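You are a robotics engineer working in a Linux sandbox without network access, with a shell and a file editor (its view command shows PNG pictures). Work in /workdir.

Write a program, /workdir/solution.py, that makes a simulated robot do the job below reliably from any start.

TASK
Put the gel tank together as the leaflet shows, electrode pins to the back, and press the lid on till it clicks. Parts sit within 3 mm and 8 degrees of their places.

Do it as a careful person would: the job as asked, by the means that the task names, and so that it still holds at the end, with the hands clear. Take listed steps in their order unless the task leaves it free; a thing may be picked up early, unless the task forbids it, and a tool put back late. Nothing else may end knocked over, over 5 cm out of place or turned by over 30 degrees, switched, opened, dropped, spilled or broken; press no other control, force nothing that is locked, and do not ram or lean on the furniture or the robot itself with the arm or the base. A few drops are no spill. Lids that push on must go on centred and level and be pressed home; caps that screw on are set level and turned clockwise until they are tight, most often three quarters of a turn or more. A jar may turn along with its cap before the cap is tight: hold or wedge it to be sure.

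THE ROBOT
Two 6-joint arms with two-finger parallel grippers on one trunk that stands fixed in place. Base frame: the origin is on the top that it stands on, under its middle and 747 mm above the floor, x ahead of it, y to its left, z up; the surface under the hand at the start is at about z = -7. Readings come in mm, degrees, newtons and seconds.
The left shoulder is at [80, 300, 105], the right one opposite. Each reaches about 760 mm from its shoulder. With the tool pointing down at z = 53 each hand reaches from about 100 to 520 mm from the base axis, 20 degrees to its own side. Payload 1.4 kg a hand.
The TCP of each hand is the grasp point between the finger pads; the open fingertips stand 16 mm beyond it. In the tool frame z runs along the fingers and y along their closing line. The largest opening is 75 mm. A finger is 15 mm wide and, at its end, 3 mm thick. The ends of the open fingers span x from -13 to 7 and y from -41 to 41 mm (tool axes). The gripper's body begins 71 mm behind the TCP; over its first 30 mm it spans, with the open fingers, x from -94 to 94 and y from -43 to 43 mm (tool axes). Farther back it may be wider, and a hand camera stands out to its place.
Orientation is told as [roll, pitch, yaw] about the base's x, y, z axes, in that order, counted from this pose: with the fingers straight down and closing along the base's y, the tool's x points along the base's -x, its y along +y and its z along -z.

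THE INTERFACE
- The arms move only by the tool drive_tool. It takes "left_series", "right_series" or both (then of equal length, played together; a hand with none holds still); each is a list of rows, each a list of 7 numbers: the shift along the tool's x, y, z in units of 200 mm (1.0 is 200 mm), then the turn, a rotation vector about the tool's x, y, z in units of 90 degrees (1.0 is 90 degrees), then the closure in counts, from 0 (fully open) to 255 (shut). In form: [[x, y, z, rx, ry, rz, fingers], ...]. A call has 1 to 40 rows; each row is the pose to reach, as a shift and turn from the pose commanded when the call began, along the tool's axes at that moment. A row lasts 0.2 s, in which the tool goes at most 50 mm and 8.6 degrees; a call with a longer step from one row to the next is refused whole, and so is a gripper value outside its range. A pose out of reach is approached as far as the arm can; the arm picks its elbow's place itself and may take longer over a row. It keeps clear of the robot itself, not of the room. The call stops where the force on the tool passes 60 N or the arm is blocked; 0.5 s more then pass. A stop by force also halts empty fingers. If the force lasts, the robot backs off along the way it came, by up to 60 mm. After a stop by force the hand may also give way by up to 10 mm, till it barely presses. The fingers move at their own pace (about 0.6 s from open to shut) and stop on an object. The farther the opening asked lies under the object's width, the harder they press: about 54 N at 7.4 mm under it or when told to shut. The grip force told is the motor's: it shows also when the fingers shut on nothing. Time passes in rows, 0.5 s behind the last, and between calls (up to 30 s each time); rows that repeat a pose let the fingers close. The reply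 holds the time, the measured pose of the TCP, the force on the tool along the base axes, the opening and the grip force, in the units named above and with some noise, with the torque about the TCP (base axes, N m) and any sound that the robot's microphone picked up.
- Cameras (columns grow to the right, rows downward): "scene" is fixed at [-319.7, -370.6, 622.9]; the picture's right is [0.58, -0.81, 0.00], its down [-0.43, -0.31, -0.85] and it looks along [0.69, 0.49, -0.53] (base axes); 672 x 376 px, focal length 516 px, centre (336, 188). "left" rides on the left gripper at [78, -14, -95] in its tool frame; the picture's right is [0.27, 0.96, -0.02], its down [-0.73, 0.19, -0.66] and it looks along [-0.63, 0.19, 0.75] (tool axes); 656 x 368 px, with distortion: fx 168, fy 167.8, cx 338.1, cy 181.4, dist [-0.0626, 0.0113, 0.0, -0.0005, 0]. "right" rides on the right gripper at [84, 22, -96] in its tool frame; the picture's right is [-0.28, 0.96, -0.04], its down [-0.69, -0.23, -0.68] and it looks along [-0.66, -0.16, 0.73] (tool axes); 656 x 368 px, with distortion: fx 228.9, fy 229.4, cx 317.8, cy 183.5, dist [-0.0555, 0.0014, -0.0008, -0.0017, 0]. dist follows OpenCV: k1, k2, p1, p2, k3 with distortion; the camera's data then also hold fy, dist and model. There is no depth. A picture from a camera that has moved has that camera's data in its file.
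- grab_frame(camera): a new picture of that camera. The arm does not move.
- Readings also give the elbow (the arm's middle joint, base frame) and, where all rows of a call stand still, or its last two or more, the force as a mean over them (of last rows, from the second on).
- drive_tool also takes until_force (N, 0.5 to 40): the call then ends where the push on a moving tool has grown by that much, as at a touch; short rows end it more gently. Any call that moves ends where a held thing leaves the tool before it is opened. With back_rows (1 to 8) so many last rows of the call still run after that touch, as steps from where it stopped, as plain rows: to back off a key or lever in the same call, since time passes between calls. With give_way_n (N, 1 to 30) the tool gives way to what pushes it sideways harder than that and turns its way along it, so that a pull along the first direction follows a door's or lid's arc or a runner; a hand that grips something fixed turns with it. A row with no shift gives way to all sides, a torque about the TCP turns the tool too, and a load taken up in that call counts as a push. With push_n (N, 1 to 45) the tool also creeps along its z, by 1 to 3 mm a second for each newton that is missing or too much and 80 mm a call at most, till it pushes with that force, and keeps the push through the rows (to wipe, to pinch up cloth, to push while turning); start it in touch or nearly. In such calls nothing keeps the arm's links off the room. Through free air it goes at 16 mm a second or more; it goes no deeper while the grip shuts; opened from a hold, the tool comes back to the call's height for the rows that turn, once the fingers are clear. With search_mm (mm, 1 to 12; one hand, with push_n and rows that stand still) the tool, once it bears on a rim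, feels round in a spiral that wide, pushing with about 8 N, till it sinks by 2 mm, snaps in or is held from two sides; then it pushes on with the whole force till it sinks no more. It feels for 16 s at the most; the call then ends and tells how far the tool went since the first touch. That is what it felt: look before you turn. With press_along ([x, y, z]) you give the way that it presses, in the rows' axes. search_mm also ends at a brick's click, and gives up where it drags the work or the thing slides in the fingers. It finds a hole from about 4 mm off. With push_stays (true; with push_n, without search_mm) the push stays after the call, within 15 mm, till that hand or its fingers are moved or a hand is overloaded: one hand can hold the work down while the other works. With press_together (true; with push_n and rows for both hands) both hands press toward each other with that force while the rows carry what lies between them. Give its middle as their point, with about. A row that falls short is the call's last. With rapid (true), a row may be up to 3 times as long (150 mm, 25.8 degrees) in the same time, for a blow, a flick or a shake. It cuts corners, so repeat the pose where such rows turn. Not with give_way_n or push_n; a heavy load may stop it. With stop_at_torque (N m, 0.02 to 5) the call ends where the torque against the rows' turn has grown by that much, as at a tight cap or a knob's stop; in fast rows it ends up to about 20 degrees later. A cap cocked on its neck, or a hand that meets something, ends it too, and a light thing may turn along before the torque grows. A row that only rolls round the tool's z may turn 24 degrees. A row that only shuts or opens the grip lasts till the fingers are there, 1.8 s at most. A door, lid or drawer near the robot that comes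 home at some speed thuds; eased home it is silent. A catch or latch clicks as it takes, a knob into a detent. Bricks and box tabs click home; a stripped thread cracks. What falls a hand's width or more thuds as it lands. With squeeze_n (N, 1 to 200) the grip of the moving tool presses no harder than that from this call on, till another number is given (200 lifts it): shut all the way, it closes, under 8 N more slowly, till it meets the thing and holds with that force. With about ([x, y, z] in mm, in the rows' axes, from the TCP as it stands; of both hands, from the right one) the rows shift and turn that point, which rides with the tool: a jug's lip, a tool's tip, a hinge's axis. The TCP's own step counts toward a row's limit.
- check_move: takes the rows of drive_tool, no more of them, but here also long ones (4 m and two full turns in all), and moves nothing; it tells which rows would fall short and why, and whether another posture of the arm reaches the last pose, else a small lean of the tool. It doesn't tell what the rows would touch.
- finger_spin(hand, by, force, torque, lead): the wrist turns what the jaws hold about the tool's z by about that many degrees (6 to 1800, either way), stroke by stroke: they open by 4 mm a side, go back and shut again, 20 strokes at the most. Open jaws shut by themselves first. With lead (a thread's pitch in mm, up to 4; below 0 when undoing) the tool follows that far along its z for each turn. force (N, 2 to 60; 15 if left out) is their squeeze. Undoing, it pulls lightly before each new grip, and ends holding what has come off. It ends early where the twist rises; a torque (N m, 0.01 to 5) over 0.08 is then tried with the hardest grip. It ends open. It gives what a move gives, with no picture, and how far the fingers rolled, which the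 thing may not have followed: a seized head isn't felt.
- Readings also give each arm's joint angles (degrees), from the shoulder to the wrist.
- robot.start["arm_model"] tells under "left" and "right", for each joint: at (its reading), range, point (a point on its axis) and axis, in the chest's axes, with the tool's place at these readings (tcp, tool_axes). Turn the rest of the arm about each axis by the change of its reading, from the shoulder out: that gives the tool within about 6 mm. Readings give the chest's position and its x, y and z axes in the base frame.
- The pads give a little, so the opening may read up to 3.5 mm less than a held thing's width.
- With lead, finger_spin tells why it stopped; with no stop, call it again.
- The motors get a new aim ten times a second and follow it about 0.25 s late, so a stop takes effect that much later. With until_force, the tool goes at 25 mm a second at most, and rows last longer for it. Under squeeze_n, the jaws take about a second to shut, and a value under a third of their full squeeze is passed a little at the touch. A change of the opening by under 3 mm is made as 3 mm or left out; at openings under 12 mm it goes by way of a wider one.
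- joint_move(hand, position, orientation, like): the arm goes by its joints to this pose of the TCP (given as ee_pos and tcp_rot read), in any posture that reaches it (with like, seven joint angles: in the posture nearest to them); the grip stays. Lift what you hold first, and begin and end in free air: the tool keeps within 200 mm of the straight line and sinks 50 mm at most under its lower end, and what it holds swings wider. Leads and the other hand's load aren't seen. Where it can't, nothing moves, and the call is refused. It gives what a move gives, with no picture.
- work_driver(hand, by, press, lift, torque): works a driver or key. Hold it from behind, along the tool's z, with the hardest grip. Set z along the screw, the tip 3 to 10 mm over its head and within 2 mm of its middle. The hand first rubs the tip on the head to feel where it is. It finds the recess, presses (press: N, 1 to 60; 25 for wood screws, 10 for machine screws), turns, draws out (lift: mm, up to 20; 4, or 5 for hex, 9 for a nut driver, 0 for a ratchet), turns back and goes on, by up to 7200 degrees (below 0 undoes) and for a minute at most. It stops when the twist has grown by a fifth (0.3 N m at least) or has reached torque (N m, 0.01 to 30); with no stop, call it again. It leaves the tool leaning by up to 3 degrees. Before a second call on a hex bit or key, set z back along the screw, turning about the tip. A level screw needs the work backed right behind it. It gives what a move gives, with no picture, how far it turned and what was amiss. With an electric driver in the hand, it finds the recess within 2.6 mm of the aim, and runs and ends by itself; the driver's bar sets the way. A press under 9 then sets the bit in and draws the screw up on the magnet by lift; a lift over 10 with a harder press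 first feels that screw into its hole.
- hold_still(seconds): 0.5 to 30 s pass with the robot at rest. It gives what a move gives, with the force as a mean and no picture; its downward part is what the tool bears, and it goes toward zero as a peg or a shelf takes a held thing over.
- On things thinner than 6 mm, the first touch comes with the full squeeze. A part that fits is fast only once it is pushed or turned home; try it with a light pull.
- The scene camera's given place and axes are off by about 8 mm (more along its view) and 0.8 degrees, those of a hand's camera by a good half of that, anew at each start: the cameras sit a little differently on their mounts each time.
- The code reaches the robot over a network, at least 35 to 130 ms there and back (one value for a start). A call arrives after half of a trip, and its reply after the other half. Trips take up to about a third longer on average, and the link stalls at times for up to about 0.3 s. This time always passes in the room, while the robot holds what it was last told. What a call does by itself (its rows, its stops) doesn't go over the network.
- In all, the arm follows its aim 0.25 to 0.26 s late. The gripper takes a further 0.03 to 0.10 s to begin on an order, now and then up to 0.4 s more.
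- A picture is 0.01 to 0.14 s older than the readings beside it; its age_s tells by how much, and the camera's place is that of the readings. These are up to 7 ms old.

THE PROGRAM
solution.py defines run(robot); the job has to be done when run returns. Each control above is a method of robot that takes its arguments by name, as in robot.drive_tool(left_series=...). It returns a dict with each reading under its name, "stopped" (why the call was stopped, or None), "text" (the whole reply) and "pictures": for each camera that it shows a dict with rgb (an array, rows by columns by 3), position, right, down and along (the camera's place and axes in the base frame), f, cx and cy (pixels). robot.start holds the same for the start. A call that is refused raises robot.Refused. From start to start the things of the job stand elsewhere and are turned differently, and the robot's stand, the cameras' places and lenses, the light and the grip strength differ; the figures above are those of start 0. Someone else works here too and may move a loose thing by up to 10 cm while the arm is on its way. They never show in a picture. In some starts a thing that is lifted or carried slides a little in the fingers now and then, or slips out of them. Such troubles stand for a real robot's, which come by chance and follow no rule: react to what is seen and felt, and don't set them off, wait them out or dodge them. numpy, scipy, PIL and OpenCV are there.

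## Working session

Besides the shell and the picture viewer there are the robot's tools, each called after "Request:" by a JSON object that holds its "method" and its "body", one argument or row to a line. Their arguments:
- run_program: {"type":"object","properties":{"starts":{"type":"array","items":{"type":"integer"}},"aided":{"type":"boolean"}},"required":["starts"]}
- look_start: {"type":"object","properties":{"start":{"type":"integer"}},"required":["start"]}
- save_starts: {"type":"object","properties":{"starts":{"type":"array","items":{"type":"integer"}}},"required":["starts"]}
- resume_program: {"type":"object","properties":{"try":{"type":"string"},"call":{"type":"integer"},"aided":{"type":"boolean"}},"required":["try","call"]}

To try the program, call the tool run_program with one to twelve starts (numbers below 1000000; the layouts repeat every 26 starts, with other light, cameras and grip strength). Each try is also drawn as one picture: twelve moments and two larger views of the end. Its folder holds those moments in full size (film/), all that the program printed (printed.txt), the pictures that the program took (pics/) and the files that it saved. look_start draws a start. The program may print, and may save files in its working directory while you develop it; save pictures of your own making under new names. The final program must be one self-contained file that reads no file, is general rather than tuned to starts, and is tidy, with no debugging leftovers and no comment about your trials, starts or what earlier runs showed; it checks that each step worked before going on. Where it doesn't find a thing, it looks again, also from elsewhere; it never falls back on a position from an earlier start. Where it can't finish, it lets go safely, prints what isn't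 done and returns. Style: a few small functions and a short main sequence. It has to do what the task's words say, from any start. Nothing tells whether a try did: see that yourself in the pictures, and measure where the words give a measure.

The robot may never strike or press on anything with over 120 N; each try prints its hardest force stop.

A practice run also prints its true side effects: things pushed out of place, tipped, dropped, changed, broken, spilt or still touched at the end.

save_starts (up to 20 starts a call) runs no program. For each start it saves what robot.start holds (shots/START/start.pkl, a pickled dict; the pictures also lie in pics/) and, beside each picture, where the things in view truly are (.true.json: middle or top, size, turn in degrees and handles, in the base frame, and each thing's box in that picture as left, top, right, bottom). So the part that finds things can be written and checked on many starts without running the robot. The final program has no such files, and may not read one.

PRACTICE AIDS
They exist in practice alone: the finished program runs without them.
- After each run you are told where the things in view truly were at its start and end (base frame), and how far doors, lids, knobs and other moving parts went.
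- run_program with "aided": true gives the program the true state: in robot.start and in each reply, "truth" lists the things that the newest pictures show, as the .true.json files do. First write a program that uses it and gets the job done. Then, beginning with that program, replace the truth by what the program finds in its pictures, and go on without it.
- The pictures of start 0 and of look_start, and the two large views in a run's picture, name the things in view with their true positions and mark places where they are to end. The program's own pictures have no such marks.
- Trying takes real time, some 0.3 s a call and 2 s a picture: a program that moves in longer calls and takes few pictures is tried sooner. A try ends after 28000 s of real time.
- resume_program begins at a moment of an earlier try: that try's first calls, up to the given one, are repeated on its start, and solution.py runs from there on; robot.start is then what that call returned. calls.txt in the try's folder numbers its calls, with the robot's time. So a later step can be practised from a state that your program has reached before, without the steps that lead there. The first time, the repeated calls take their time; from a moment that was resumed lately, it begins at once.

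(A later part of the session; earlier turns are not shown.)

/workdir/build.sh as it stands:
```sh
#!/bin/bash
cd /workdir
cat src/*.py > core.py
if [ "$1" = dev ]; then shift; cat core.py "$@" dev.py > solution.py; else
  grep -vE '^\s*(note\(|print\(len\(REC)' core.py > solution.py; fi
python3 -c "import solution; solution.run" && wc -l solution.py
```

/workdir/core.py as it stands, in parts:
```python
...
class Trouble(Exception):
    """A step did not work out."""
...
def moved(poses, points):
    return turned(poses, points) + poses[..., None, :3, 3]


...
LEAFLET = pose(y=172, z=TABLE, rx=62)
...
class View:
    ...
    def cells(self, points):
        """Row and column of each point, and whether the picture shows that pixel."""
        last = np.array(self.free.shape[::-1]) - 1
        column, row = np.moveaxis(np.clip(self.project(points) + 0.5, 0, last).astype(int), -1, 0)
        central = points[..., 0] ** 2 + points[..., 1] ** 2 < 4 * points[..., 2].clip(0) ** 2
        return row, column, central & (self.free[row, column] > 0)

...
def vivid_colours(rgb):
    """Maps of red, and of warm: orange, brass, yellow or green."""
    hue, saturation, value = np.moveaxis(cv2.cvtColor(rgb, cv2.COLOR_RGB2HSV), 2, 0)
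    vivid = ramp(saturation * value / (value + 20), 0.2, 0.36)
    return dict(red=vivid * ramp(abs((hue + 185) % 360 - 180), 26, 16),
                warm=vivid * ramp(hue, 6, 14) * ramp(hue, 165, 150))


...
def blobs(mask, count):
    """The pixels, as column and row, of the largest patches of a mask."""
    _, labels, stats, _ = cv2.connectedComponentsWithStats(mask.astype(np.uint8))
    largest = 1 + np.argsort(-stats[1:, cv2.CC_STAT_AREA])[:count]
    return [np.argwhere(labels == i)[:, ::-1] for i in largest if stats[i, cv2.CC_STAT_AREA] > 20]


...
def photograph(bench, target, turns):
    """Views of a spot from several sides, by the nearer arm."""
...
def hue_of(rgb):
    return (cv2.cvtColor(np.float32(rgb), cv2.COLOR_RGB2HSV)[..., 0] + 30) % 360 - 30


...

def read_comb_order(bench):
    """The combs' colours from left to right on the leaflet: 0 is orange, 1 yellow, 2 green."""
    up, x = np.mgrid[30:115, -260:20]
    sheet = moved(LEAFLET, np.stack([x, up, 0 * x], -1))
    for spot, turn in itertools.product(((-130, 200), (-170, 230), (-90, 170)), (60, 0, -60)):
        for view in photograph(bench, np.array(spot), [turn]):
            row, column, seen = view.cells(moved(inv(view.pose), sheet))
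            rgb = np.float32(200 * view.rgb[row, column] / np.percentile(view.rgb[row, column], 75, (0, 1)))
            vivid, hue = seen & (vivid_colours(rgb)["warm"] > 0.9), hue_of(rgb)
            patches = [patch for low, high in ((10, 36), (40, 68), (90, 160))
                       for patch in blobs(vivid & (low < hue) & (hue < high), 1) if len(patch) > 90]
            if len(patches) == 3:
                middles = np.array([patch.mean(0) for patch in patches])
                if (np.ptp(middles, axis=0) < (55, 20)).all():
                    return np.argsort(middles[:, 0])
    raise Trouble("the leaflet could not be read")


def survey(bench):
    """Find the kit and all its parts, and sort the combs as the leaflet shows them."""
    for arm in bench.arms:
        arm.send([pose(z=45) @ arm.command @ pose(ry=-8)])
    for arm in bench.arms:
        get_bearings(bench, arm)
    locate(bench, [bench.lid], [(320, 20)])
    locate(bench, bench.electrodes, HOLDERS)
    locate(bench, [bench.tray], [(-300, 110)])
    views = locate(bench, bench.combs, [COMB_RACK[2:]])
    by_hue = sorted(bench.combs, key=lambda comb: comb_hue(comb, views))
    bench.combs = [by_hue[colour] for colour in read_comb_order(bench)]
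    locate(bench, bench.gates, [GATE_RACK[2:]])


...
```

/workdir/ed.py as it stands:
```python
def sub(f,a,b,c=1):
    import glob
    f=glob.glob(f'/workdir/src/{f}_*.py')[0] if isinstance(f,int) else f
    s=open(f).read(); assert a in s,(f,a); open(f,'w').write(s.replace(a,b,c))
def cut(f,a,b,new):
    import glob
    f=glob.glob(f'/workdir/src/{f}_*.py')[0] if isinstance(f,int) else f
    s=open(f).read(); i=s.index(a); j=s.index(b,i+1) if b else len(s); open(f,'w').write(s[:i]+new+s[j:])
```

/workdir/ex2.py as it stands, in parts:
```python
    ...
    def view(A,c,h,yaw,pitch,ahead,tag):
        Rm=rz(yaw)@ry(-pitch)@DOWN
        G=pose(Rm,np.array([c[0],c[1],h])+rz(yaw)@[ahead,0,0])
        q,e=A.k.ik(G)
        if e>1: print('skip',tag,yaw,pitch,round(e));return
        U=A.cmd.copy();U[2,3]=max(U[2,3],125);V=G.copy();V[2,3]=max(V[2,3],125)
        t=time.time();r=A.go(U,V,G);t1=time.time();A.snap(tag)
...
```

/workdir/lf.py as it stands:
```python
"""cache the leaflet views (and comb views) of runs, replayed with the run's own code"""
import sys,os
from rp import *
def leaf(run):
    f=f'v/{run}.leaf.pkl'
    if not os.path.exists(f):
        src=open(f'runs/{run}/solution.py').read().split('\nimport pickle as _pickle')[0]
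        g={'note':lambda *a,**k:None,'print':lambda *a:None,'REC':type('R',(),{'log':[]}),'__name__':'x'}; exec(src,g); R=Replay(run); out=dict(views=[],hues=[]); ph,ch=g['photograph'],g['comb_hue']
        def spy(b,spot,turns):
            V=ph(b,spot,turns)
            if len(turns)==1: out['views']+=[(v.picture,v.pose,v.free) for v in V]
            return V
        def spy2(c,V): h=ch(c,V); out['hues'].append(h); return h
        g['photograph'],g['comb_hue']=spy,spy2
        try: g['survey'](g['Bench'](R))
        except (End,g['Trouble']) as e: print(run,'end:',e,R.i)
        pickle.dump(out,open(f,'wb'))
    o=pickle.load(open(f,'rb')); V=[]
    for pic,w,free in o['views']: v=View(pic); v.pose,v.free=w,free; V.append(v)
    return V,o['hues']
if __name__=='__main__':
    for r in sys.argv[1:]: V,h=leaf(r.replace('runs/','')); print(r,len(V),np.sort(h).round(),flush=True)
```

```bash
cd /workdir && cat src/3_arm.py src/4_bench.py
```

```text
# ---------------------------------------------------------------- arms

SHOULDER, UPPER_ARM, FOREARM, WRIST, TCP = (20, 0, 105), 264, 252.2, 74, (44, 0, 166)
JOINT_LOW, JOINT_HIGH = np.array([[-110, -40, 22, -70, -80, -114], [110, 110, 150, 99.5, 80, 114]])
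JOINT_USUAL = np.array([0, 25, 65, 90, 0, 0])
PLAY = np.array([0.8, 0.8, 0.6, 0.15, 0.15, 0.15])
FRICTION = np.array([0.18, 0.3, 0.3, 0.25, 0.25, 0.25])
SAFE_HEIGHT = PIN_TOP + 14


def forward(joints):
    """The tool's pose over the arm's foot."""
    swing, shoulder, elbow, pitch, side, roll = np.moveaxis(joints, -1, 0)
    return (pose(rz=swing) @ pose(*SHOULDER, ry=shoulder) @ pose(z=UPPER_ARM, ry=elbow)
            @ pose(z=FOREARM, ry=pitch) @ pose(z=WRIST, rx=side) @ pose(rz=roll) @ pose(*TCP))


def backward(tools):
    """The joints for tool poses over the arm's foot; the elbow is straight where out of reach."""
    x, y, z = np.moveaxis(tools[..., :3, 3] - tools[..., :3, :3] @ TCP, -1, 0)
    swing = np.arctan2(y, x)
    turn = pose(rz=-np.degrees(swing)) @ tools
    down = np.arctan2(turn[..., 0, 2], turn[..., 2, 2]) % (2 * np.pi)
    out = np.hypot(x, y) - SHOULDER[0] - WRIST * np.sin(down)
    up = z - SHOULDER[2] - WRIST * np.cos(down)
    stretch = (out ** 2 + up ** 2 - UPPER_ARM ** 2 - FOREARM ** 2) / (2 * UPPER_ARM * FOREARM)
    elbow = np.arccos(np.clip(stretch, -1, 1))
    shoulder = np.arctan2(out, up) - np.arctan2(FOREARM * np.sin(elbow),
                                                UPPER_ARM + FOREARM * np.cos(elbow))
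    side = -np.arcsin(np.clip(turn[..., 1, 2], -1, 1))
    roll = np.arctan2(turn[..., 1, 0], turn[..., 1, 1])
    return np.degrees(np.stack([swing, shoulder, elbow, down - shoulder - elbow, side, roll], -1))


def between(start, end, step):
    """Poses from start to end that are at most a step, or 8 degrees, apart."""
    change = untwist(inv(start) @ end)
    count = int(max(norm(change[:3]) / step, norm(change[3:]) / 8)) + 1
    return list(start @ twist(np.outer(np.arange(1, count + 1) / count, change)))


class Arm:
    """One arm with its camera. Its readings are corrected by the errors learnt from pictures."""

    def __init__(self, bench, name, side):
        self.bench, self.robot, self.belief = bench, bench.robot, bench.belief
        self.name, self.side, self.held, self.sag = name, side, None, 0
        self.foot = pose(*self.robot.start["arm_model"][name]["point"][0][:2])
        self.stand = self.belief.add([3, 3, 3, 0.8, 0.8, 0.1])
        self.offsets = self.belief.add([1.5, 2, 2, 2.5, 2, 2.5])
        self.gains = self.belief.add([0.003, 0.01, 0.01, 0.01, 0.01, 0.003])
        self.bracket = self.belief.add([3, 3, 5, 0.3, 0.3, 0.4])
        self.play = self.belief.add(PLAY)
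        self.read(self.robot.start)
        self.command, self.closure = self.foot @ forward(self.joints), 0
        picture = self.robot.start["pictures"][name]
        axes = np.array([picture[axis] for axis in ("right", "down", "along")]).T
        camera = pose(*picture["position"], *Rotation.from_matrix(axes).as_rotvec(degrees=True))
        self.mount = inv(self.command) @ camera

    def read(self, reply):
        roll, pitch, yaw = reply[self.name + "_tcp_rot"]
        tool = pose(*reply[self.name + "_ee_pos"], rz=yaw) @ pose(ry=pitch) @ pose(rx=roll)
        self.joints = backward(inv(self.foot) @ tool @ pose(ry=180))
        self.opening = reply[self.name + "_opening"]

    def tool(self, state=None, joints=None, then=np.eye(4)):
        """Where the tool, or a frame that rides on it, truly is."""
        state = self.belief.mean if state is None else state
        joints = self.joints if joints is None else joints
        joints = joints + state[..., self.offsets] + state[..., self.gains] * (joints - JOINT_USUAL)
        tool = (inv(self.bench.kit_pose(state)) @ self.foot @ twist(state[..., self.stand])
                @ forward(joints) @ twist(state[..., self.play]) @ then)
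        tool[..., :3, 3] /= self.bench.size(state)[..., None]
        return tool

    def base(self):
        return (inv(self.bench.kit_pose(self.belief.mean)) @ self.foot)[:2, 3] / self.bench.size()

    def lens(self, state):
        return self.mount @ twist(state[..., self.bracket])

    def camera(self, state):
        return self.tool(state, then=self.lens(state))

    def aim(self):
        """Where the last command should have brought the tool."""
        return self.tool(joints=backward(inv(self.foot) @ self.command) - self.sag)

    def solve(self, tools):
        """The joint readings that put the tool at these poses."""
        state, tools = self.belief.mean, np.array(tools)
        tools[..., :3, 3] *= self.bench.size()
        joints = backward(inv(self.foot @ twist(state[self.stand])) @ self.bench.kit_pose(state)
                          @ tools @ inv(twist(state[self.play])))
        return JOINT_USUAL + (joints - state[self.offsets] - JOINT_USUAL) / (1 + state[self.gains])

    def slack(self, tools, among=slice(None)):
        """How many degrees the tightest joint has left at these poses."""
        joints = self.solve(tools)
        return np.minimum(joints - JOINT_LOW, JOINT_HIGH - joints)[..., among].min(-1)

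    def send(self, commands, step=45):
        """Drive through poses given as the robot reads them; stop where the robot stops."""
        rows = [row for ends in zip([self.command, *commands], commands) for row in between(*ends, step)]
        for first in range(0, len(rows), 40):
            chunk = np.array(rows[first:first + 40])
            series = untwist(inv(self.command) @ chunk) / [200, 200, 200, 90, 90, 90]
            before = forward(self.joints)
            reply = self.robot.drive_tool(
                **{self.name + "_series": [row + [self.closure] for row in series.tolist()]})
            for arm in self.bench.arms:
                arm.read(reply)
            self.bench.clicked |= any(sound in str(reply.get("heard")) for sound in ("snap", "click"))
            keep = np.exp(-(apart(before, forward(self.joints)) + 8) / 80)
            self.belief.loosen(self.play, PLAY * np.sqrt(1 - keep ** 2), keep)
            self.command, reached = chunk[-1], self.foot @ forward(self.joints)
            short = "out of reach" in reply["text"] and apart(self.command, reached) > 4
            if reply["stopped"] or short:
                self.command = reached
                return dict(reply, stopped=reply["stopped"] or "out of reach")
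        return reply

    def drive(self, tools, step=45):
        joints = np.clip(self.solve(tools) + self.sag, JOINT_LOW - 2.5, JOINT_HIGH + 2.5)
        return self.send(self.foot @ forward(joints), step)

    def move(self, tools, step=45):
        """Drive through free air."""
        stopped = self.drive(tools, step)["stopped"]
        if stopped:
            raise Trouble(f"the {self.name} arm was stopped: {stopped}")

    def set_jaws(self, opening):
        self.closure = float(np.clip(255 * (1 - opening / WIDEST), 0, 255))
        self.send([self.command] * 4)

    def grips(self, width):
        return -3.5 < self.opening - width * self.bench.size() < 4

    def eased(self, tool):
        """The pose, leaning away from the arm's foot as little as brings it within reach."""
        swing = self.solve(tool)[0] - untwist(self.bench.kit_pose(self.belief.mean))[5]
        hinge = pose(*tool[:3, 3], rz=swing)
        leans = np.arange(50)
        leaning = hinge @ pose(ry=-leans) @ inv(hinge) @ tool
        return leaning[np.argmax(np.minimum(self.slack(leaning, slice(1, 4)), 0) - leans / 20)]

    def rise(self, tool):
        """The way from a pose straight up till hand and load are clear of everything."""
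        skin = hand_shape(WIDEST).skin
        if self.held:
            skin = np.vstack([skin, moved(self.held.in_hand(), self.held.shape.skin)])
        path = [self.eased(tool)]
        while len(path) < 20:
            lacking = SAFE_HEIGHT - moved(path[-1], skin)[:, 2].min()
            if lacking < 1:
                break
            tool = pose(z=min(lacking, 20)) @ tool
            path.append(self.eased(tool))
        return path

    def travel(self, goal):
        """Go up, across and down to a pose."""
        up, down = self.rise(self.aim()), self.rise(goal)[::-1]
        first, last = self.solve([up[-1], down[0]])
        count = int(norm((last - first) * [1.6, 1, 1, 0.5, 1, 1]) / 7) + 2
        across = [self.rise(self.tool(joints=joints))[-1] for joints in np.linspace(first, last, count)]
        self.move(up[1:] + across[1:-1] + down + down[-1:])

    def lower(self, goal, step=20):
        """Go down to a pose from above it."""
        path = [tool for tool in self.rise(goal)[:0:-1] if tool[2, 3] < self.aim()[2, 3]]
        self.move(path + [self.eased(goal)] * 2, step)

    def creep(self, goal, step=3):
        """Go slowly to a pose nearby, each joint led by as much as its friction holds it back."""
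        first, last = self.solve([self.aim(), goal])
        lead = FRICTION * np.clip((last - first) / 0.6, -1, 1)
        self.move(self.tool(joints=np.array([first + lead, last + lead, last + lead, last])), step)

    def steady(self, goal):
        """Ease to a pose nearby with a fading tremble, which frees the joints of their friction."""
        joints = np.linspace(self.solve(self.aim()), self.solve(goal), 6)[np.minimum(range(1, 14), 5)]
        tremble = np.outer(np.linspace(1, 0, 13) * np.resize(BOTH, 13), FRICTION * [4, 4, -4, 4, 4, 4])
        self.move(self.tool(joints=joints + tremble))

    def hover(self, goal):
        """Come to rest at a pose in free air, and learn how far the joints sag there."""
        self.steady(goal)
        self.sag = np.clip(self.sag + 0.75 * (self.solve(goal) - self.joints), -1.5, 1.5)

    def park(self):
        home = self.tool(joints=np.array([self.side * 30, -28, 98, 94, 0, 0]))
        if apart(self.tool(), home) > 20:
            self.travel(home)

    def take_over(self):
        for arm in self.bench.arms:
            if arm is not self:
                arm.park()


# ---------------------------------------------------------------- parts

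Grasp = namedtuple("Grasp", "pose width cost")
FITS = 0.33
LYING = np.array([1.2, 1.2, 0.5, 0.7, 0.7, 1.5])
GRIPPED = np.array([0.8, 0.5, 0.8, 0.6, 1.5, 0.6])
SLIDING = np.array([0.6, 0.1, 1.5, 0.1, 1.2, 0.1])
KNOCKED = np.array([3, 3, 3, 5, 5, 5])
BOARD = np.array([1, 1, 0, 0, 0, 0.3])


def grasps(height, turn, width, cost, shifts=(0,), sides=(0,)):
    """Grips from above that close along the part's y axis, turned by the given angle."""
    return [Grasp(pose(rz=turn + flip) @ pointing(shift, side, height, 0, lean), width,
                  cost + abs(shift) / 15)
            for flip in (0, 180) for shift in shifts for side in sides for lean in range(-20, 46, 5)]


def tip_grasps(*size):
    """Grips from all sides for a plate that has fallen over: the fingertips stay within its outline."""
    frames = [*pose(z=size[2] * 0.65, rz=(0, 90)), pose(z=size[2] / 2, rx=90)]
    for frame, lean, flip, spare in itertools.product(frames, range(0, 360, 15), (0, 180), (1, 2.5)):
        tool = frame @ pose(ry=lean) @ pose(rz=flip)
        across, closing, along = abs(tool[:3, :3].T)
        depth = min((np.divide(size, 2) - spare - 7 * across) / (along + 1e-6))
        if depth > -7 and tool[2, 2] < 0.6:
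            yield Grasp(tool @ pose(z=min(depth, 8 - 3 * spare) - FINGERTIP), closing @ size, 8 + 2 * spare)


class Part:
    """A loose part: its model, the ways to grip it, and where it lies or how it is held."""

    def __init__(self, bench, name, shape, grips, depth, homes=(), keyed=False):
        self.belief, self.name, self.shape, self.grasps = bench.belief, name, shape, grips
        self.depth, self.turns = depth, (0,) if keyed else (0, 180)
        self.homes = list(homes)
        self.span = self.belief.add(LYING)
        self.anchor = self.arm = self.width = self.tried = None
        self.score = 0

    def lay(self, where, spread=LYING):
        if self.arm:
            self.arm.held, self.arm.sag = None, 0
        self.anchor, self.arm = where, None
        self.belief.loosen(self.span, spread, keep=0)

    def hold(self, arm, grasp):
        """The pads square the part to themselves and centre it."""
        held = inv(arm.tool()) @ self.pose()
        axis = held[:3, abs(held[1, :3]).argmax()]
        held = pose(0, 0, 0, *np.degrees(np.cross(axis * np.sign(axis[1]), [0, 1, 0]))) @ held
        held[1, 3] -= (held @ grasp.pose)[1, 3]
        self.anchor, self.arm, self.width, arm.held = held, arm, grasp.width, self
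        self.belief.loosen(self.span, GRIPPED, keep=0)

    def shun(self):
        """Make the grip that was tried last, and those like it, less welcome."""
        if self.tried:
            self.grasps = [grasp._replace(cost=grasp.cost + 4 * (apart(grasp.pose, self.tried.pose) < 20))
                           for grasp in self.grasps]

    def in_hand(self):
        return twist(self.belief.mean[self.span]) @ self.anchor

    def pose(self, state=None):
        state = self.belief.mean if state is None else state
        change = twist(state[..., self.span])
        if self.arm:
            return self.arm.tool(state) @ change @ self.anchor
        about = pose(*self.anchor[:3, 3])
        return about @ change @ inv(about) @ self.anchor


class Bench:
    """The robot, the kit and its parts, as far as they are known."""

    def __init__(self, robot):
        self.robot, self.belief = robot, Belief()
        self.kit = self.belief.add([40, 120, 7, 0.01, 0.01, 7])
        self.scale = self.belief.add([0.03])
        self.arms = [Arm(self, "left", 1), Arm(self, "right", -1)]
        self.electrodes = [
            Part(self, colour + " electrode", electrode_shape(colour),
                 grasps(46, 0, 56, 0.5) + grasps(46, 90, 11, 0, (0, -14)) + list(tip_grasps(11, 56, 56)), 22,
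                 [pose(*spot, rz=turn) for spot in HOLDERS for turn in (0, 180)], keyed=True)
            for colour in ("black", "red")]
        self.tray = Part(self, "tray", TRAY, grasps(26, 0, 56, 0, (-39, -13, 0, 13, 39))
                         + grasps(26, 0, 4, 3, (-13, 13), (-26, 26)), 4)
        self.gates = [
            Part(self, "gate", GATE, grasps(27, 0, 64, 1.5) + grasps(27, 90, 6, 0, range(-20, 21, 10))
                 + list(tip_grasps(6, 64, 33.7)), 22, [pose(*notch, GATE_HANGS) for notch in RACK_NOTCHES]) for _ in GATE_NOTCHES]
        self.combs = [
            Part(self, "comb", COMB, grasps(26, 0, 64, 1.5) + grasps(26, 90, 6, 0, (0, -10))
                 + list(tip_grasps(6, 64, 32.5)), 21, [pose(*notch, COMB_HANGS) for notch in RACK_NOTCHES]) for _ in COMB_NOTCHES]
        self.lid = Part(self, "lid", LID, grasps(33, 0, 14.5, 0.5) + grasps(33, 90, 55, 0), 22, keyed=True)
        self.clicked = False
        self.parts = [*self.electrodes, self.tray, *self.combs, self.lid, *self.gates]

    def kit_pose(self, state):
        """The kit's frame in the robot's: somewhere in front of it, and facing it."""
        return pose(x=350, z=3) @ twist(state[..., self.kit]) @ pose(rz=-90)

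    def size(self, state=None):
        return 0.97 + (self.belief.mean if state is None else state)[..., self.scale.start]

    def hand(self, tool):
        """The pose that brings a hand shape, which is in true millimetres, into the kit's frame."""
        return tool @ np.diag([1 / self.size()] * 3 + [1])

    def things(self, but=None):
        """Shape and pose of the kit and of each part that has been found."""
        return [(KIT, np.eye(4))] + [(part.shape, part.pose()) for part in self.parts
                                     if part is not but and part.anchor is not None]

    def room(self, shape, where, but=None):
        """The least distance from a shape to anything on the bench."""
        return min(gap(*thing, shape, where) for thing in self.things(but))

    def blockers(self, camera, but):
        """What may hide a part, or the kit, from a camera: shape, pose in its frame and margin."""
        things = [(shape, where, -0.5) for shape, where in self.things(but) if shape is not but]
        hands = [(hand_shape(round(arm.opening)), self.hand(arm.tool()), 1.2) for arm in self.arms]
        return [(shape, inv(camera) @ where, margin) for shape, where, margin in hands + things]

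    def track(self, view, arm, part=None):
        """Match a part, or the kit, in a picture and learn from it. Tell how well it fits."""
        shape, span, drift = KIT, self.kit, BOARD
        if part:
            shape, span, drift = part.shape, part.span, SLIDING if part.arm else LYING

        def predict(state):
            return inv(arm.camera(state)) @ (part.pose(state) if part else np.eye(4))

        self.belief.loosen(span, 0.1 * drift)
        index = visible(view, shape, predict(self.belief.mean),
                        self.blockers(arm.camera(self.belief.mean), part or KIT))
        if len(index) < 15:
            return None
        found = match(view, shape, index, *self.belief.expect(predict))
        for spread in [4 * drift, KNOCKED] if part and found.score < 0.45 else [4 * drift]:
            doubt = copy.deepcopy(self.belief)
            doubt.loosen(span, spread)
            shifted = match(view, shape, index, *doubt.expect(predict))
            if shifted.score > max(1.4 * found.score, 0.5):
                note(f'shifted {spread[-1]} {found.score:.2f} {shifted.score:.2f}', part)
                self.belief.cov, found = doubt.cov, shifted
        if found.score > FITS:
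            self.belief.fuse(predict, found)
        return found.score

    def snap(self, arm):
        return View(self.robot.grab_frame(camera=arm.name)["pictures"][arm.name])

    def look(self, arm, *parts):
        """Take a picture; locate the camera on the kit, then the given parts."""
        view = self.snap(arm)
        view.score = self.track(view, arm)
        for part in parts:
            part.score = self.track(view, arm, part)
        view.pose = arm.camera(self.belief.mean)
        view.cover(hand_shape(round(arm.opening)), inv(arm.lens(self.belief.mean)))
        return view
```

```bash
cd /workdir && cat src/6_plan.py src/7_act.py; cat dev.py; cat ex7.py
```

```text
# ---------------------------------------------------------------- planning

Leg = namedtuple("Leg", "arm grasp goal")


def strain(arm, part, spots, grips):
    """How awkward each grip of a part is at each spot. It is infinite where out of reach, and
    where wrist or camera would meet the board or the robot."""
    tools = spots[:, None] @ np.array([grasp.pose for grasp in grips])
    slack = np.minimum(arm.slack(tools), arm.slack(pose(z=part.depth + 4) @ tools))
    cost = (tilt(tools) / 30) ** 2 + 3 * np.exp(-abs(slack) / 4)
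    bulk = np.insert(np.vstack(hand_shape(WIDEST).corners[-2:]), 3, 1, axis=1).T
    ahead = arm.bench.kit_pose(arm.belief.mean)[0] @ tools @ bulk
    usable = (slack > 0) & ((tools[..., 2, :] @ bulk).min(-1) > 2) & (ahead.min(-1) > 85)
    return np.where(usable, cost + [1.5 + grasp.cost / 2 for grasp in grips], np.inf)


def jaw_opening(bench, part, tool, width, least=1.5):
    """How wide the jaws may stand round a part without touching anything else; None if not at all."""
    def room(opening):
        return bench.room(hand_shape(opening), bench.hand(tool), part)

    *openings, shut = (round(min(width * bench.size() + spare, WIDEST)) for spare in (18, 12, 7, 0))
    if room(shut) < least - 0.5:
        return None
    return next((opening for opening, margin in zip(openings, (4, 3, least)) if room(opening) > margin), None)


def rests(part):
    """Places where a part can wait for another grip: upright, or on the side that it has fallen on."""
    x, y, turn = grid(range(-270, 271, 60), (-110, 40, 110), range(0, 360, 15))
    spots, up = pose(x, y, rz=turn), part.pose()[2, :3]
    notches = [pose(*notch, COMB_HANGS, rz=turn) for notch in RACK_NOTCHES for turn in part.turns]
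    side = pose(0, 0, 0, *np.cross(90 * np.trunc(up / abs(up).max()), [0, 0, 1]))
    skin = moved(side, part.shape.skin)
    fallen = spots @ pose(*-skin[:, :2].mean(0), -skin[:, 2].min()) @ side if tilt(side) else []
    return np.array([*(notches if part.shape is COMB else spots), *fallen])


def is_free(bench, part, spot):
    """Whether a part can be set down at a resting place without touching anything."""
    spare = 0 if part.shape is COMB and tilt(spot) < 1 else 5
    return all(bench.room(part.shape, pose(spare * x, spare * y, 3) @ spot, part) > 0
               for x in BOTH for y in BOTH)


def plan(bench, part, seat, least=1.5):
    """The legs of the easiest way to a seat, with regrips where one grip won't do. The fingers
    keep the least distance from other things, and graze them only if there is no other way."""
    seats = seat @ pose(rz=part.turns)
    spots = np.array([levelled(part.pose()), *seats, *rests(part)])
    grips = list(itertools.product(bench.arms, part.grasps))
    costs = np.hstack([strain(arm, part, spots, part.grasps) for arm in bench.arms])
    if part.arm:
        grips.append((part.arm, Grasp(inv(part.in_hand()), part.width, 0)))
        costs = np.hstack([costs, strain(part.arm, part, spots, grips[-1][1:])])
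        costs[0, :-1], costs[0, -1] = np.inf, 1

    @functools.cache
    def is_open(spot):
        return spot <= len(seats) or is_free(bench, part, spots[spot])

    @functools.cache
    def is_clear(spot, grip):
        grasp = grips[grip][1]
        return (part.arm and not spot) or jaw_opening(bench, part, spots[spot] @ grasp.pose, grasp.width, least)

    while True:
        ahead = [np.where(np.isin(np.arange(len(spots)), range(1, 1 + len(seats))), 0, np.inf)]
        for _ in range(4):
            ahead.append(np.minimum(ahead[-1], (costs + (costs + ahead[-1][:, None]).min(0)).min(1)))
        if np.isinf(ahead.pop()[0]):
            if least > 0:
                return plan(bench, part, seat, -least)
            raise Trouble(f"no grip brings the {part.name} to its place")
        legs, here = [], 0
        while not 0 < here <= len(seats):
            there, grip = np.unravel_index((costs[here] + costs + ahead.pop()[:, None]).argmin(), costs.shape)
            legs.append((here, there, grip))
            here = there
        usable = True
        for *ends, grip in legs:
            for spot in ends:
                if not is_open(spot):
                    costs[spot], usable = np.inf, False
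                elif not is_clear(spot, grip):
                    costs[spot, grip], usable = np.inf, False
        if usable:
            return [Leg(*grips[grip], spots[there]) for _, there, grip in legs]


# ---------------------------------------------------------------- handling

LID_SEAT = pose(z=TANK_TOP - 5.5)
TAPS = [(0, 0), (0, 0), (0, 2), (0, -2), (1.5, 0), (-1.5, 0), (0, 4), (0, -4),
        (2, 2.5), (-2, -2.5), (2, -2.5), (-2, 2.5)]


def sight(bench, arm, part):
    """Look at a part and make sure that it is where it should be."""
    view = bench.look(arm, part)
    note(f'sight k{view.score or 0:.2f}', part)
    if part.score is not None and part.score < FITS + 0.07:
        raise Trouble(f"the {part.name} is not where it was")


def reach(bench, part, arm, grasp):
    """Bring the open jaws down round a part, under the camera's eye."""
    def tool(height):
        grip = levelled(part.pose()) @ grasp.pose
        grip[:3, 3] = (part.pose() @ grasp.pose)[:3, 3]
        return arm.eased(pose(*height * unit([0, 0, 1] - grip[2, 1] * grip[:3, 1])) @ grip)

    arm.take_over()
    arm.travel(arm.rise(tool(34))[-1])
    sight(bench, arm, part)
    arm.set_jaws(jaw_opening(bench, part, tool(0), grasp.width) or grasp.width + 7)
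    arm.lower(tool(34))
    arm.hover(tool(32))
    sight(bench, arm, part)
    arm.creep(tool(26))
    arm.creep(tool(0), 6)
    note(f'pregrip {untwist(inv(tool(0)) @ arm.tool())}')
    sight(bench, arm, part)
    if norm((arm.tool() - tool(0))[:3, 3]) > 8:
        raise Trouble(f"the jaws did not get round the {part.name}")


def pick(bench, part, arm, grasp):
    """Grip a part and lift it clear."""
    reach(bench, part, arm, grasp)
    arm.set_jaws(0)
    if not arm.grips(grasp.width):
        raise Trouble(f"the jaws missed the {part.name}")
    part.hold(arm, grasp)
    sight(bench, arm, part)
    arm.move([pose(z=part.depth) @ arm.tool()], 7)
    arm.move(arm.rise(arm.aim()))
    sight(bench, arm, part)


def line_up(bench, part, goal):
    """Bring a held part to a pose in free air nearby, under the camera's eye."""
    for _ in range(4):
        part.arm.hover(goal @ inv(part.in_hand()))
        sight(bench, part.arm, part)
        if norm(untwist(inv(goal) @ part.pose()) * [1, 1, 0.3, 0.5, 0.5, 0.5]) < 0.8:
            return


def let_down(part, goal, start):
    """Ease a held part down from a height. Return the height at which it sticks; 0 once home."""
    for height in np.arange(start - 8, -10, -8).clip(-3):
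        for attempt in part.arm.creep, part.arm.steady:
            attempt(pose(z=height) @ goal @ inv(part.in_hand()))
            note(f'down {height:.0f} {attempt.__name__}', part, goal)
            above = (part.pose() - goal)[2, 3]
            if above < max(height, 0) + min(0.6 * part.depth, 5.3):
                break
        else:
            return min(above, part.depth)
    return 0


def place(bench, part, goal):
    """Carry a part to its goal and let it down; where it sticks, lift it and try a little aside."""
    arm, height = part.arm, part.depth
    arm.travel(arm.rise(goal @ inv(part.in_hand()))[-1])
    sight(bench, arm, part)
    arm.lower(pose(z=height + 8) @ goal @ inv(part.in_hand()))
    sight(bench, arm, part)
    for aside in TAPS:
        line_up(bench, part, pose(*aside, height + 5) @ goal)
        height = let_down(part, pose(*aside) @ goal, height + 5)
        if not height:
            return
        note(f'stuck {height:.0f} {aside}')
    raise Trouble(f"the {part.name} did not go in")


def release(bench, part, goal):
    """Let go of a part, back off and see where it has come to rest."""
    arm = part.arm
    arm.set_jaws(jaw_opening(bench, part, arm.tool(), part.width) or part.width + 7)
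    part.lay(pose(z=(goal - part.pose())[2, 3]) @ levelled(part.pose()))
    arm.move([arm.eased(pose(z=height) @ arm.tool()) for height in (15, 30)], 8)
    arm.move(arm.rise(arm.aim()))
    arm.set_jaws(WIDEST)
    if part.shape in (GATE, COMB):
        bench.belief.loosen(bench.tray.span, [0.5, 0.5, 0, 0, 0, 0.5])
        sight(bench, arm, bench.tray)
    sight(bench, arm, part)


def set_aside(bench, part):
    """Put a held part down wherever there is room for it, and forget its place."""
    arm, grip = part.arm, Grasp(inv(part.in_hand()), part.width, 0)
    lifts = np.repeat([0, 8, 20], len(rests(part)))
    spots = pose(z=lifts) @ np.tile(rests(part), (3, 1, 1))
    costs = strain(arm, part, spots, [grip])[:, 0] + lifts
    for spot in spots[np.argsort(costs)[:np.isfinite(costs).sum()]]:
        if is_free(bench, part, spot) and jaw_opening(bench, part, spot @ grip.pose, grip.width):
            arm.travel(pose(z=part.depth + 8) @ spot @ grip.pose)
            arm.hover(pose(z=part.depth + 5) @ spot @ grip.pose)
            let_down(part, spot, part.depth + 5)
            break
    arm.set_jaws(min(arm.opening + 10, WIDEST))
    part.lay(part.pose())


def back_off(bench):
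    """Raise both hands, and open the empty ones."""
    for arm in bench.arms:
        if arm.held and not arm.grips(arm.held.width):
            arm.held.lay(arm.held.pose())
        if not arm.held:
            arm.set_jaws(min(arm.opening + 4, WIDEST))
        arm.drive(arm.rise(arm.tool()), 15)
        if not arm.held:
            arm.set_jaws(WIDEST)


def recover(bench, part, let_go):
    """Get clear after a mishap, and find the part again unless it stays in the hand."""
    back_off(bench)
    if part.arm and let_go:
        with contextlib.suppress(Trouble):
            set_aside(bench, part)
        back_off(bench)
    if not part.arm:
        last = part.pose()[:2, 3]
        part.lay(None)
        locate(bench, [part], [last], FALLEN)
        note('refound', part)


def is_seated(part, seat):
    misses = untwist(inv(seat @ pose(rz=part.turns)) @ part.pose())
    return not part.arm and any(norm(miss[:2]) < 3 and -6 < miss[2] < 3 and norm(miss[3:]) < 8
                                for miss in misses)


def fit(bench, part, seat):
    """Bring a part to its seat, by way of other grips where need be, and try again after mishaps."""
    part.homes, mishaps = [*part.homes, seat], 0
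    for _ in range(14):
        if is_seated(part, seat) or (part is bench.lid and bench.clicked and not part.arm):
            return
        try:
            if not part.arm:
                legs = plan(bench, part, seat)
                note('plan ' + str([(l.arm.name, round(l.grasp.width), round(tilt(l.grasp.pose)), l.goal[:2, 3]) for l in legs]), part)
                part.tried, mishaps = legs[0].grasp, 0
                pick(bench, part, legs[0].arm, legs[0].grasp)
            goal = plan(bench, part, seat)[0].goal
            place(bench, part, goal)
            release(bench, part, goal)
            note('placed', part, goal)
        except Trouble as trouble:
            note(f'TROUBLE {trouble}', part)
            print(len(REC.log), str(trouble)[:70])
            mishaps += 1
            part.shun()
            recover(bench, part, let_go=mishaps > 1)
    if not is_seated(part, seat):
        raise Trouble(f"the {part.name} is not in its place")


def press_lid(bench):
    """Bear on the lid with the fingertips, to both sides of its handle, till it clicks."""
    arm, grasp, _ = plan(bench, bench.lid, LID_SEAT)[0]
    reach(bench, bench.lid, arm, grasp)
    arm.set_jaws(grasp.width + 9)
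    start = arm.aim()
    for depth in range(6, 180, 6):
        reply = arm.drive([pose(z=-depth) @ start] * 3)
        note(f'press {depth} {reply.get("heard")} {untwist(inv(start) @ arm.tool())}', bench.lid, LID_SEAT)
        if bench.clicked or reply["stopped"] or reply[arm.name + "_wrist_force"][2] > 52:
            break
    arm.drive([start, pose(z=25) @ start], 8)
    arm.move(arm.rise(arm.aim()))
    sight(bench, arm, bench.lid)


def close_lid(bench):
    for _ in range(4):
        if not bench.clicked:
            try:
                press_lid(bench)
            except Trouble as trouble:
                print(len(REC.log), trouble)
                recover(bench, bench.lid, let_go=False)
                fit(bench, bench.lid, LID_SEAT)
    if not bench.clicked:
        raise Trouble("the lid did not click")


def steps(bench):
    """Each part with its seat, in the leaflet's order."""
    def notch(x, height):
        tray = levelled(bench.tray.pose())
        return tray @ pose(x * np.sign(tray[0, 0]), 0, PLATFORM + height - tray[2, 3])

    for electrode, side in zip(bench.electrodes[::-1], BOTH[::-1]):
        yield electrode, pose(side * SLOT_X, 0, FLOOR)
    yield bench.tray, pose(z=PLATFORM)
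    for gate, x in zip(bench.gates, GATE_NOTCHES):
        yield gate, notch(x, GATE_HANGS)
    for comb, x in zip(bench.combs[::-1], COMB_NOTCHES[::-1]):
        yield comb, notch(x, COMB_HANGS)
    bench.clicked = False
    yield bench.lid, LID_SEAT


def withdraw(bench):
    """Set aside what is still held and take both hands away."""
    for arm in bench.arms:
        if arm.held:
            set_aside(bench, arm.held)
        arm.park()


def run(robot):
    bench = Bench(robot)
    try:
        survey(bench)
        for part, seat in steps(bench):
            fit(bench, part, seat)
        close_lid(bench)
        print(len(REC.log), "clicked")
    except (Trouble, robot.Refused) as trouble:
        print(f"The tank is not finished: {trouble}.")
    with contextlib.suppress(Trouble, robot.Refused):
        withdraw(bench)


import pickle as _pickle, time as _time
class _Rec:
    def __init__(s, robot): s._r = robot; s.start = robot.start; s.Refused = robot.Refused; s.log = []
    def __getattr__(s, name):
        def call(**kw):
            r = getattr(s._r, name)(**kw)
            keep = dict(r)
            if r.get('pictures'):
                keep['pictures'] = {c: {k: v for k, v in p.items() if k != 'rgb'} for c, p in r['pictures'].items()}
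            s.log.append((name, kw, keep)); return r
        return call
_run = run
np.set_printoptions(precision=1, suppress=True, linewidth=200, floatmode='fixed')
_LINES = []
def note(tag, part=None, goal=None):
    s = '%3d %s' % (len(REC.log), tag)
    last = next((r for n, k, r in REC.log[::-1] if n != 'grab_frame'), REC.start)
    if part is not None and part.anchor is not None:
        w = part.pose(); s += ' %s sc %s at %s' % (part.name, part.score and round(part.score, 2), untwist(w if goal is None else inv(goal) @ w))
        name = next(k for n, k, r in REC.log[::-1] if n == 'drive_tool'); name = 'left' if 'left_series' in name else 'right'
        s += ' op %.1f F %s' % (last[name + '_opening'], np.array(last.get(name + '_mean force', last[name + '_wrist_force'])))
        if part.arm: s += ' hand %s' % part.belief.mean[part.span]
    _LINES.append(s)
def run(robot):
    global REC
    REC = _Rec(robot); t = _time.time()
    try: _run(REC)
    except Trouble as e: print('TROUBLE', e)
    finally:
        _pickle.dump((robot.start, REC.log), open('log.pkl', 'wb'))
        open('notes.txt', 'w').write('\n'.join(_LINES) + '\n')
        print('real %.0f cpu %.0f' % (_time.time() - t, _time.process_time()))

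# recovery experiment: each plate is let fall once, then the ordinary code has to cope
_pick, _fit, _dropped = pick, fit, set()
def pick(bench, part, arm, grasp):
    if id(part) in _dropped or part in (bench.tray, bench.lid, bench.gates[1], bench.combs[0], bench.combs[1]):
        return _pick(bench, part, arm, grasp)
    _dropped.add(id(part)); r = bench.robot.start
    rng = np.random.default_rng(len(_dropped) + int(abs(r['left_ee_pos'][0] * 977 + r['right_ee_pos'][2] * 131 + r['pictures']['left']['f'] * 50)))
    goal = plan(bench, part, part.homes[-1])[0].goal
    reach(bench, part, arm, grasp); arm.set_jaws(0); part.hold(arm, grasp)
    up = between(arm.aim(), arm.rise(arm.aim())[-1], 10)
    path = up + between(up[-1], arm.rise(goal @ inv(part.in_hand()))[-1], 10)
    arm.move(path[:rng.integers(7, 15)], 20)
    arm.set_jaws(min(arm.opening + 6, WIDEST)); arm.move([arm.eased(pose(z=40) @ arm.aim())]); arm.set_jaws(0)
    raise Trouble(f'DROP {part.name}')
def fit(bench, part, seat):
    try: _fit(bench, part, seat)
    except Trouble as e:
        print(len(REC.log), 'GAVE UP', e); withdraw(bench)
```

```bash
cd /workdir && cat > t25.py <<'E'
from lf import *
import sys
def sheetimg(view):
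    up, x = np.mgrid[0:170, -280:40]
    sheet = moved(LEAFLET, np.stack([x, up, 0 * x], -1))
    row, column, seen = view.cells(moved(inv(view.pose), sheet))
    raw=view.rgb[row, column]*seen[...,None]
    sub=view.rgb[row, column][30:115,20:300]
    rgb = np.float32(200 * view.rgb[row, column] / np.percentile(sub, 75, (0, 1)))
    vivid, hue = seen & (vivid_colours(rgb)["warm"] > 0.9), hue_of(rgb)
    m=np.zeros_like(rgb)
    for (low,high),c in zip(((10, 36), (40, 68), (90, 160)),((255,120,0),(255,255,0),(0,255,0))):
        m[vivid&(low<hue)&(hue<high)]=c
    return np.hstack([raw,rgb,m]).clip(0,255)[::-1].astype(np.uint8)
if __name__=='__main__':
    V,h=leaf(sys.argv[1]); print(h)
    cv2.imwrite('/tmp/l.png',np.vstack([sheetimg(v) for v in V])[...,::-1])
E
python3 t25.py 019_start52; cat /tmp/lf1.txt /tmp/lf2.txt
```

```text
[np.float32(26.49405), np.float32(42.95979), np.float32(124.95871)]
runs/019_start52 9 [ 26.  43. 125.]
```

View /tmp/l.png

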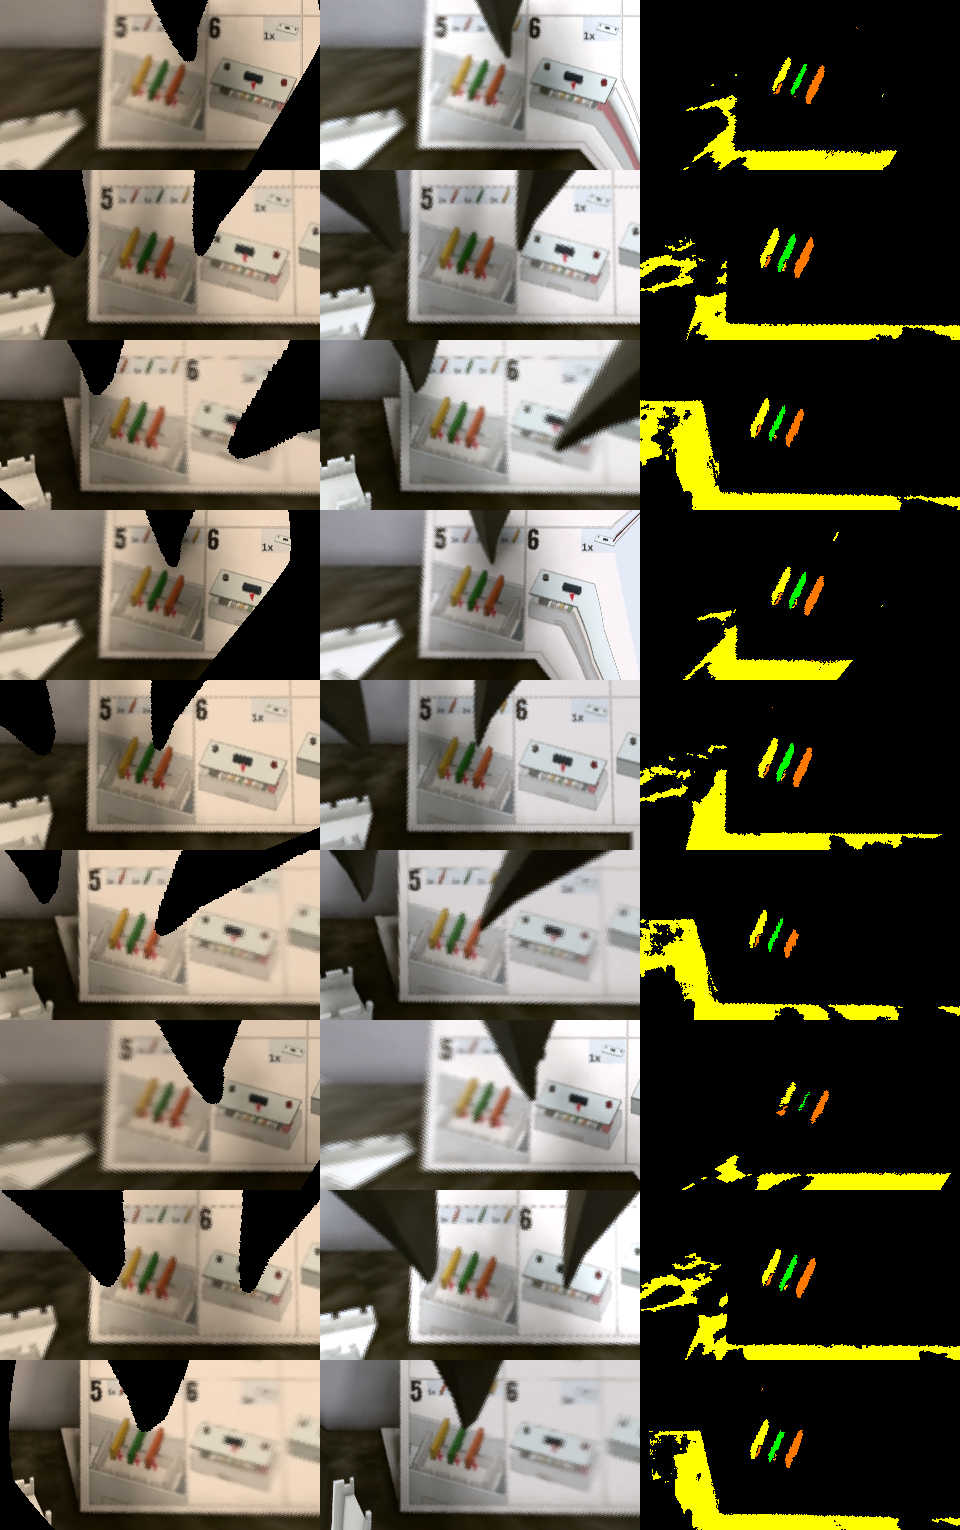

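```bash
cd /workdir && python3 - <<'E'
from ed import *
cut(5,'def read_comb_order','def survey','''def printed_combs(view):
    """Where on the leaflet an orange, a yellow and a green stroke stand side by side."""
    up, x = np.mgrid[30:130, -260:20]
    row, column, seen = view.cells(moved(inv(view.pose) @ LEAFLET, np.stack([x, up, 0 * x], -1)))
    sheet = view.rgb[row, column]
    sheet = np.float32(200 * sheet / np.percentile(sheet, 75, (0, 1)))
    vivid, hue = seen & (vivid_colours(sheet)["warm"] > 0.9), hue_of(sheet)
    strokes = [[patch.mean(0) for patch in blobs(vivid & (low < hue) & (hue < high), 8)
                if 70 < len(patch) < 500] for low, high in ((10, 36), (40, 68), (90, 160))]
    return [np.array(three)[:, 0] for three in itertools.product(*strokes)
            if (np.ptp(three, axis=0) < (50, 18)).all()]


def read_comb_order(bench):
    """The combs' colours from left to right on the leaflet: 0 is orange, 1 yellow, 2 green."""
    for spot, turn in itertools.product(((-130, 200), (-170, 230), (-90, 170)), (60, 0, -60)):
        for view in photograph(bench, np.array(spot), [turn]):
            orders = {tuple(np.argsort(places)) for places in printed_combs(view)}
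            if len(orders) == 1:
                return orders.pop()
    raise Trouble("the leaflet could not be read")


''')
E
./build.sh dev; sleep 420; cat /tmp/lf1.txt /tmp/lf2.txt
```

```text
1472 solution.py
runs/019_start52 9 [ 26.  43. 125.]
runs/019_start54 1 [ 27.  44. 140.]
runs/019_start55 1 [ 29.  47. 140.]
runs/019_start57 1 [ 25.  51. 137.]
runs/019_start58 1 [ 21.  42. 125.]
runs/019_start62 1 [ 31.  54. 135.]
runs/019_start63 1 [ 25.  49. 132.]
runs/019_start64 1 [ 20.  41. 116.]
runs/019_start68 1 [ 20.  41. 120.]
runs/019_start69 1 [ 22.  44. 125.]
runs/019_start72 1 [ 27.  47. 121.]
runs/016_start30 1 [ 26.  47. 125.]
runs/016_start33 1 [ 22.  44. 123.]
runs/016_start35 1 [ 20.  43. 124.]
runs/016_start39 1 [ 28.  48. 139.]
runs/016_start40 1 [ 29.  52. 140.]
runs/016_start41 1 [ 32.  51. 139.]
runs/016_start44 1 [ 20.  40. 118.]
runs/016_start47 1 [ 22.  43. 123.]
runs/016_start53 1 [ 34.  56. 143.]
runs/016_start60 1 [ 22.  43. 116.]
runs/016_start71 1 [ 35.  57. 140.]
```

```bash
cd /workdir && sleep 45; cat > t26.py <<'E'
from t25 import *
import glob
ims=[]
for f in sorted(glob.glob('v/*.leaf.pkl')):
    run=f[2:-9]; V,h=leaf(run)
    for v in V:
        up, x = np.mgrid[30:130, -260:20]
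        row, column, seen = v.cells(moved(inv(v.pose) @ LEAFLET, np.stack([x, up, 0 * x], -1)))
        s=v.rgb[row,column]; s=np.float32(200*s/np.percentile(s,75,(0,1)))
        vivid, hue = seen & (vivid_colours(s)["warm"] > 0.9), hue_of(s)
        info=[[(len(p),int(np.median(hue[p[:,1],p[:,0]]))) for p in blobs(vivid & (lo < hue) & (hue < hi), 8)] for lo,hi in ((10, 36), (40, 68), (90, 160))]
        print(run,[(p-260).round().tolist() for p in printed_combs(v)],info)
    ims.append(sheetimg(V[0])[:,320:])
while len(ims)%3: ims.append(0*ims[0])
cv2.imwrite('/tmp/l.png',np.vstack([np.hstack(ims[i:i+3]) for i in range(0,len(ims),3)])[...,::-1])
E
python3 t26.py
```

```text
016_start30 [[-135.0, -171.0, -153.0]] [[(325, 18), (36, 26)], [(293, 43)], [(201, 119)]]
016_start33 [[-134.0, -170.0, -152.0]] [[(357, 20)], [(346, 45)], [(263, 125)]]
016_start35 [[-135.0, -171.0, -153.0]] [[(356, 20), (29, 26)], [(331, 45)], [(255, 126)]]
016_start39 [[-112.0, -146.0, -128.0]] [[(327, 26), (28, 30)], [(286, 48)], [(146, 138)]]
016_start40 [[-139.0, -175.0, -156.0]] [[(366, 22), (31, 25)], [(305, 47)], [(181, 136)]]
016_start41 [[-131.0, -167.0, -149.0]] [[(393, 29), (25, 26)], [(361, 50)], [(272, 133)]]
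016_start44 [[-99.0, -135.0, -116.0]] [[(409, 26), (23, 27)], [(369, 48)], [(286, 125)]]
016_start47 [[-117.0, -150.0, -133.0]] [[(340, 24), (32, 27)], [(279, 47)], [(187, 131)]]
016_start53 [[-81.0, -117.0, -99.0]] [[(378, 25), (24, 24)], [(353, 48)], [(302, 132)]]
016_start60 [[-135.0, -170.0, -152.0]] [[(353, 23), (25, 28)], [(317, 46)], [(213, 120)]]
016_start71 [[-118.0, -153.0, -135.0]] [[(346, 27), (25, 29)], [(320, 49)], [(222, 137)]]
016_start77 [[-134.0, -169.0, -151.0]] [[(332, 22), (28, 26)], [(294, 47)], [(205, 138)]]
019_start52 [[-105.0, -138.0, -122.0]] [[(292, 19), (36, 30)], [(594, 46), (207, 42), (25, 45)], [(146, 110)]]
019_start52 [[-117.0, -151.0, -133.0]] [[(323, 20), (33, 24)], [(547, 48), (442, 48), (285, 44), (77, 52), (70, 47), (23, 46)], [(234, 107)]]
019_start52 [[-126.0, -160.0, -143.0]] [[(264, 18), (26, 29)], [(2643, 46), (275, 43)], [(174, 109)]]
019_start52 [[-106.0, -139.0, -123.0]] [[(316, 21), (31, 28)], [(338, 48), (256, 43), (145, 47)], [(211, 108)]]
019_start52 [[-118.0, -152.0, -135.0]] [[(315, 20), (29, 24)], [(1039, 47), (301, 44), (167, 47), (76, 47), (74, 53), (58, 44), (21, 46)], [(238, 106)]]
019_start52 [[-130.0, -162.0, -145.0]] [[(193, 17), (29, 29)], [(2248, 46), (250, 42)], [(146, 109)]]
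019_start52 [] [[(211, 17), (41, 30)], [(140, 41), (35, 47)], [(26, 107)]]
019_start52 [[-115.0, -149.0, -132.0]] [[(312, 20), (31, 29)], [(687, 49), (379, 48), (253, 43), (178, 51), (63, 45), (39, 48)], [(194, 108)]]
019_start52 [[-127.0, -161.0, -144.0]] [[(264, 18), (27, 27)], [(2096, 47), (278, 42)], [(171, 109)]]
019_start54 [[-131.0, -166.0, -149.0]] [[(308, 16), (35, 29)], [(279, 43)], [(193, 123)]]
019_start55 [[-91.0, -124.0, -108.0]] [[(367, 29), (26, 26)], [(324, 51)], [(285, 138)]]
019_start57 [[-123.0, -158.0, -141.0]] [[(321, 24), (33, 25)], [(288, 49)], [(202, 145)]]
019_start58 [[-133.0, -167.0, -150.0]] [[(256, 15), (27, 28)], [(238, 41)], [(124, 123)]]
019_start62 [[-134.0, -170.0, -151.0]] [[(367, 25)], [(318, 48)], [(181, 132)]]
019_start63 [[-124.0, -163.0, -144.0]] [[(440, 23), (33, 28)], [(410, 46)], [(328, 126)]]
019_start64 [[-134.0, -170.0, -151.0]] [[(380, 22), (30, 27)], [(333, 43)], [(210, 123)]]
019_start68 [[-148.0, -184.0, -166.0]] [[(377, 25), (22, 24)], [(351, 49)], [(207, 129)]]
019_start69 [[-75.0, -113.0, -94.0]] [[(406, 27), (21, 26)], [(371, 50)], [(302, 134)]]
019_start72 [[-139.0, -176.0, -158.0]] [[(375, 25), (39, 28)], [(338, 46)], [(166, 122)]]
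019_start74 [[-121.0, -157.0, -139.0]] [[(318, 19), (27, 29)], [(275, 44)], [(157, 129)]]
```

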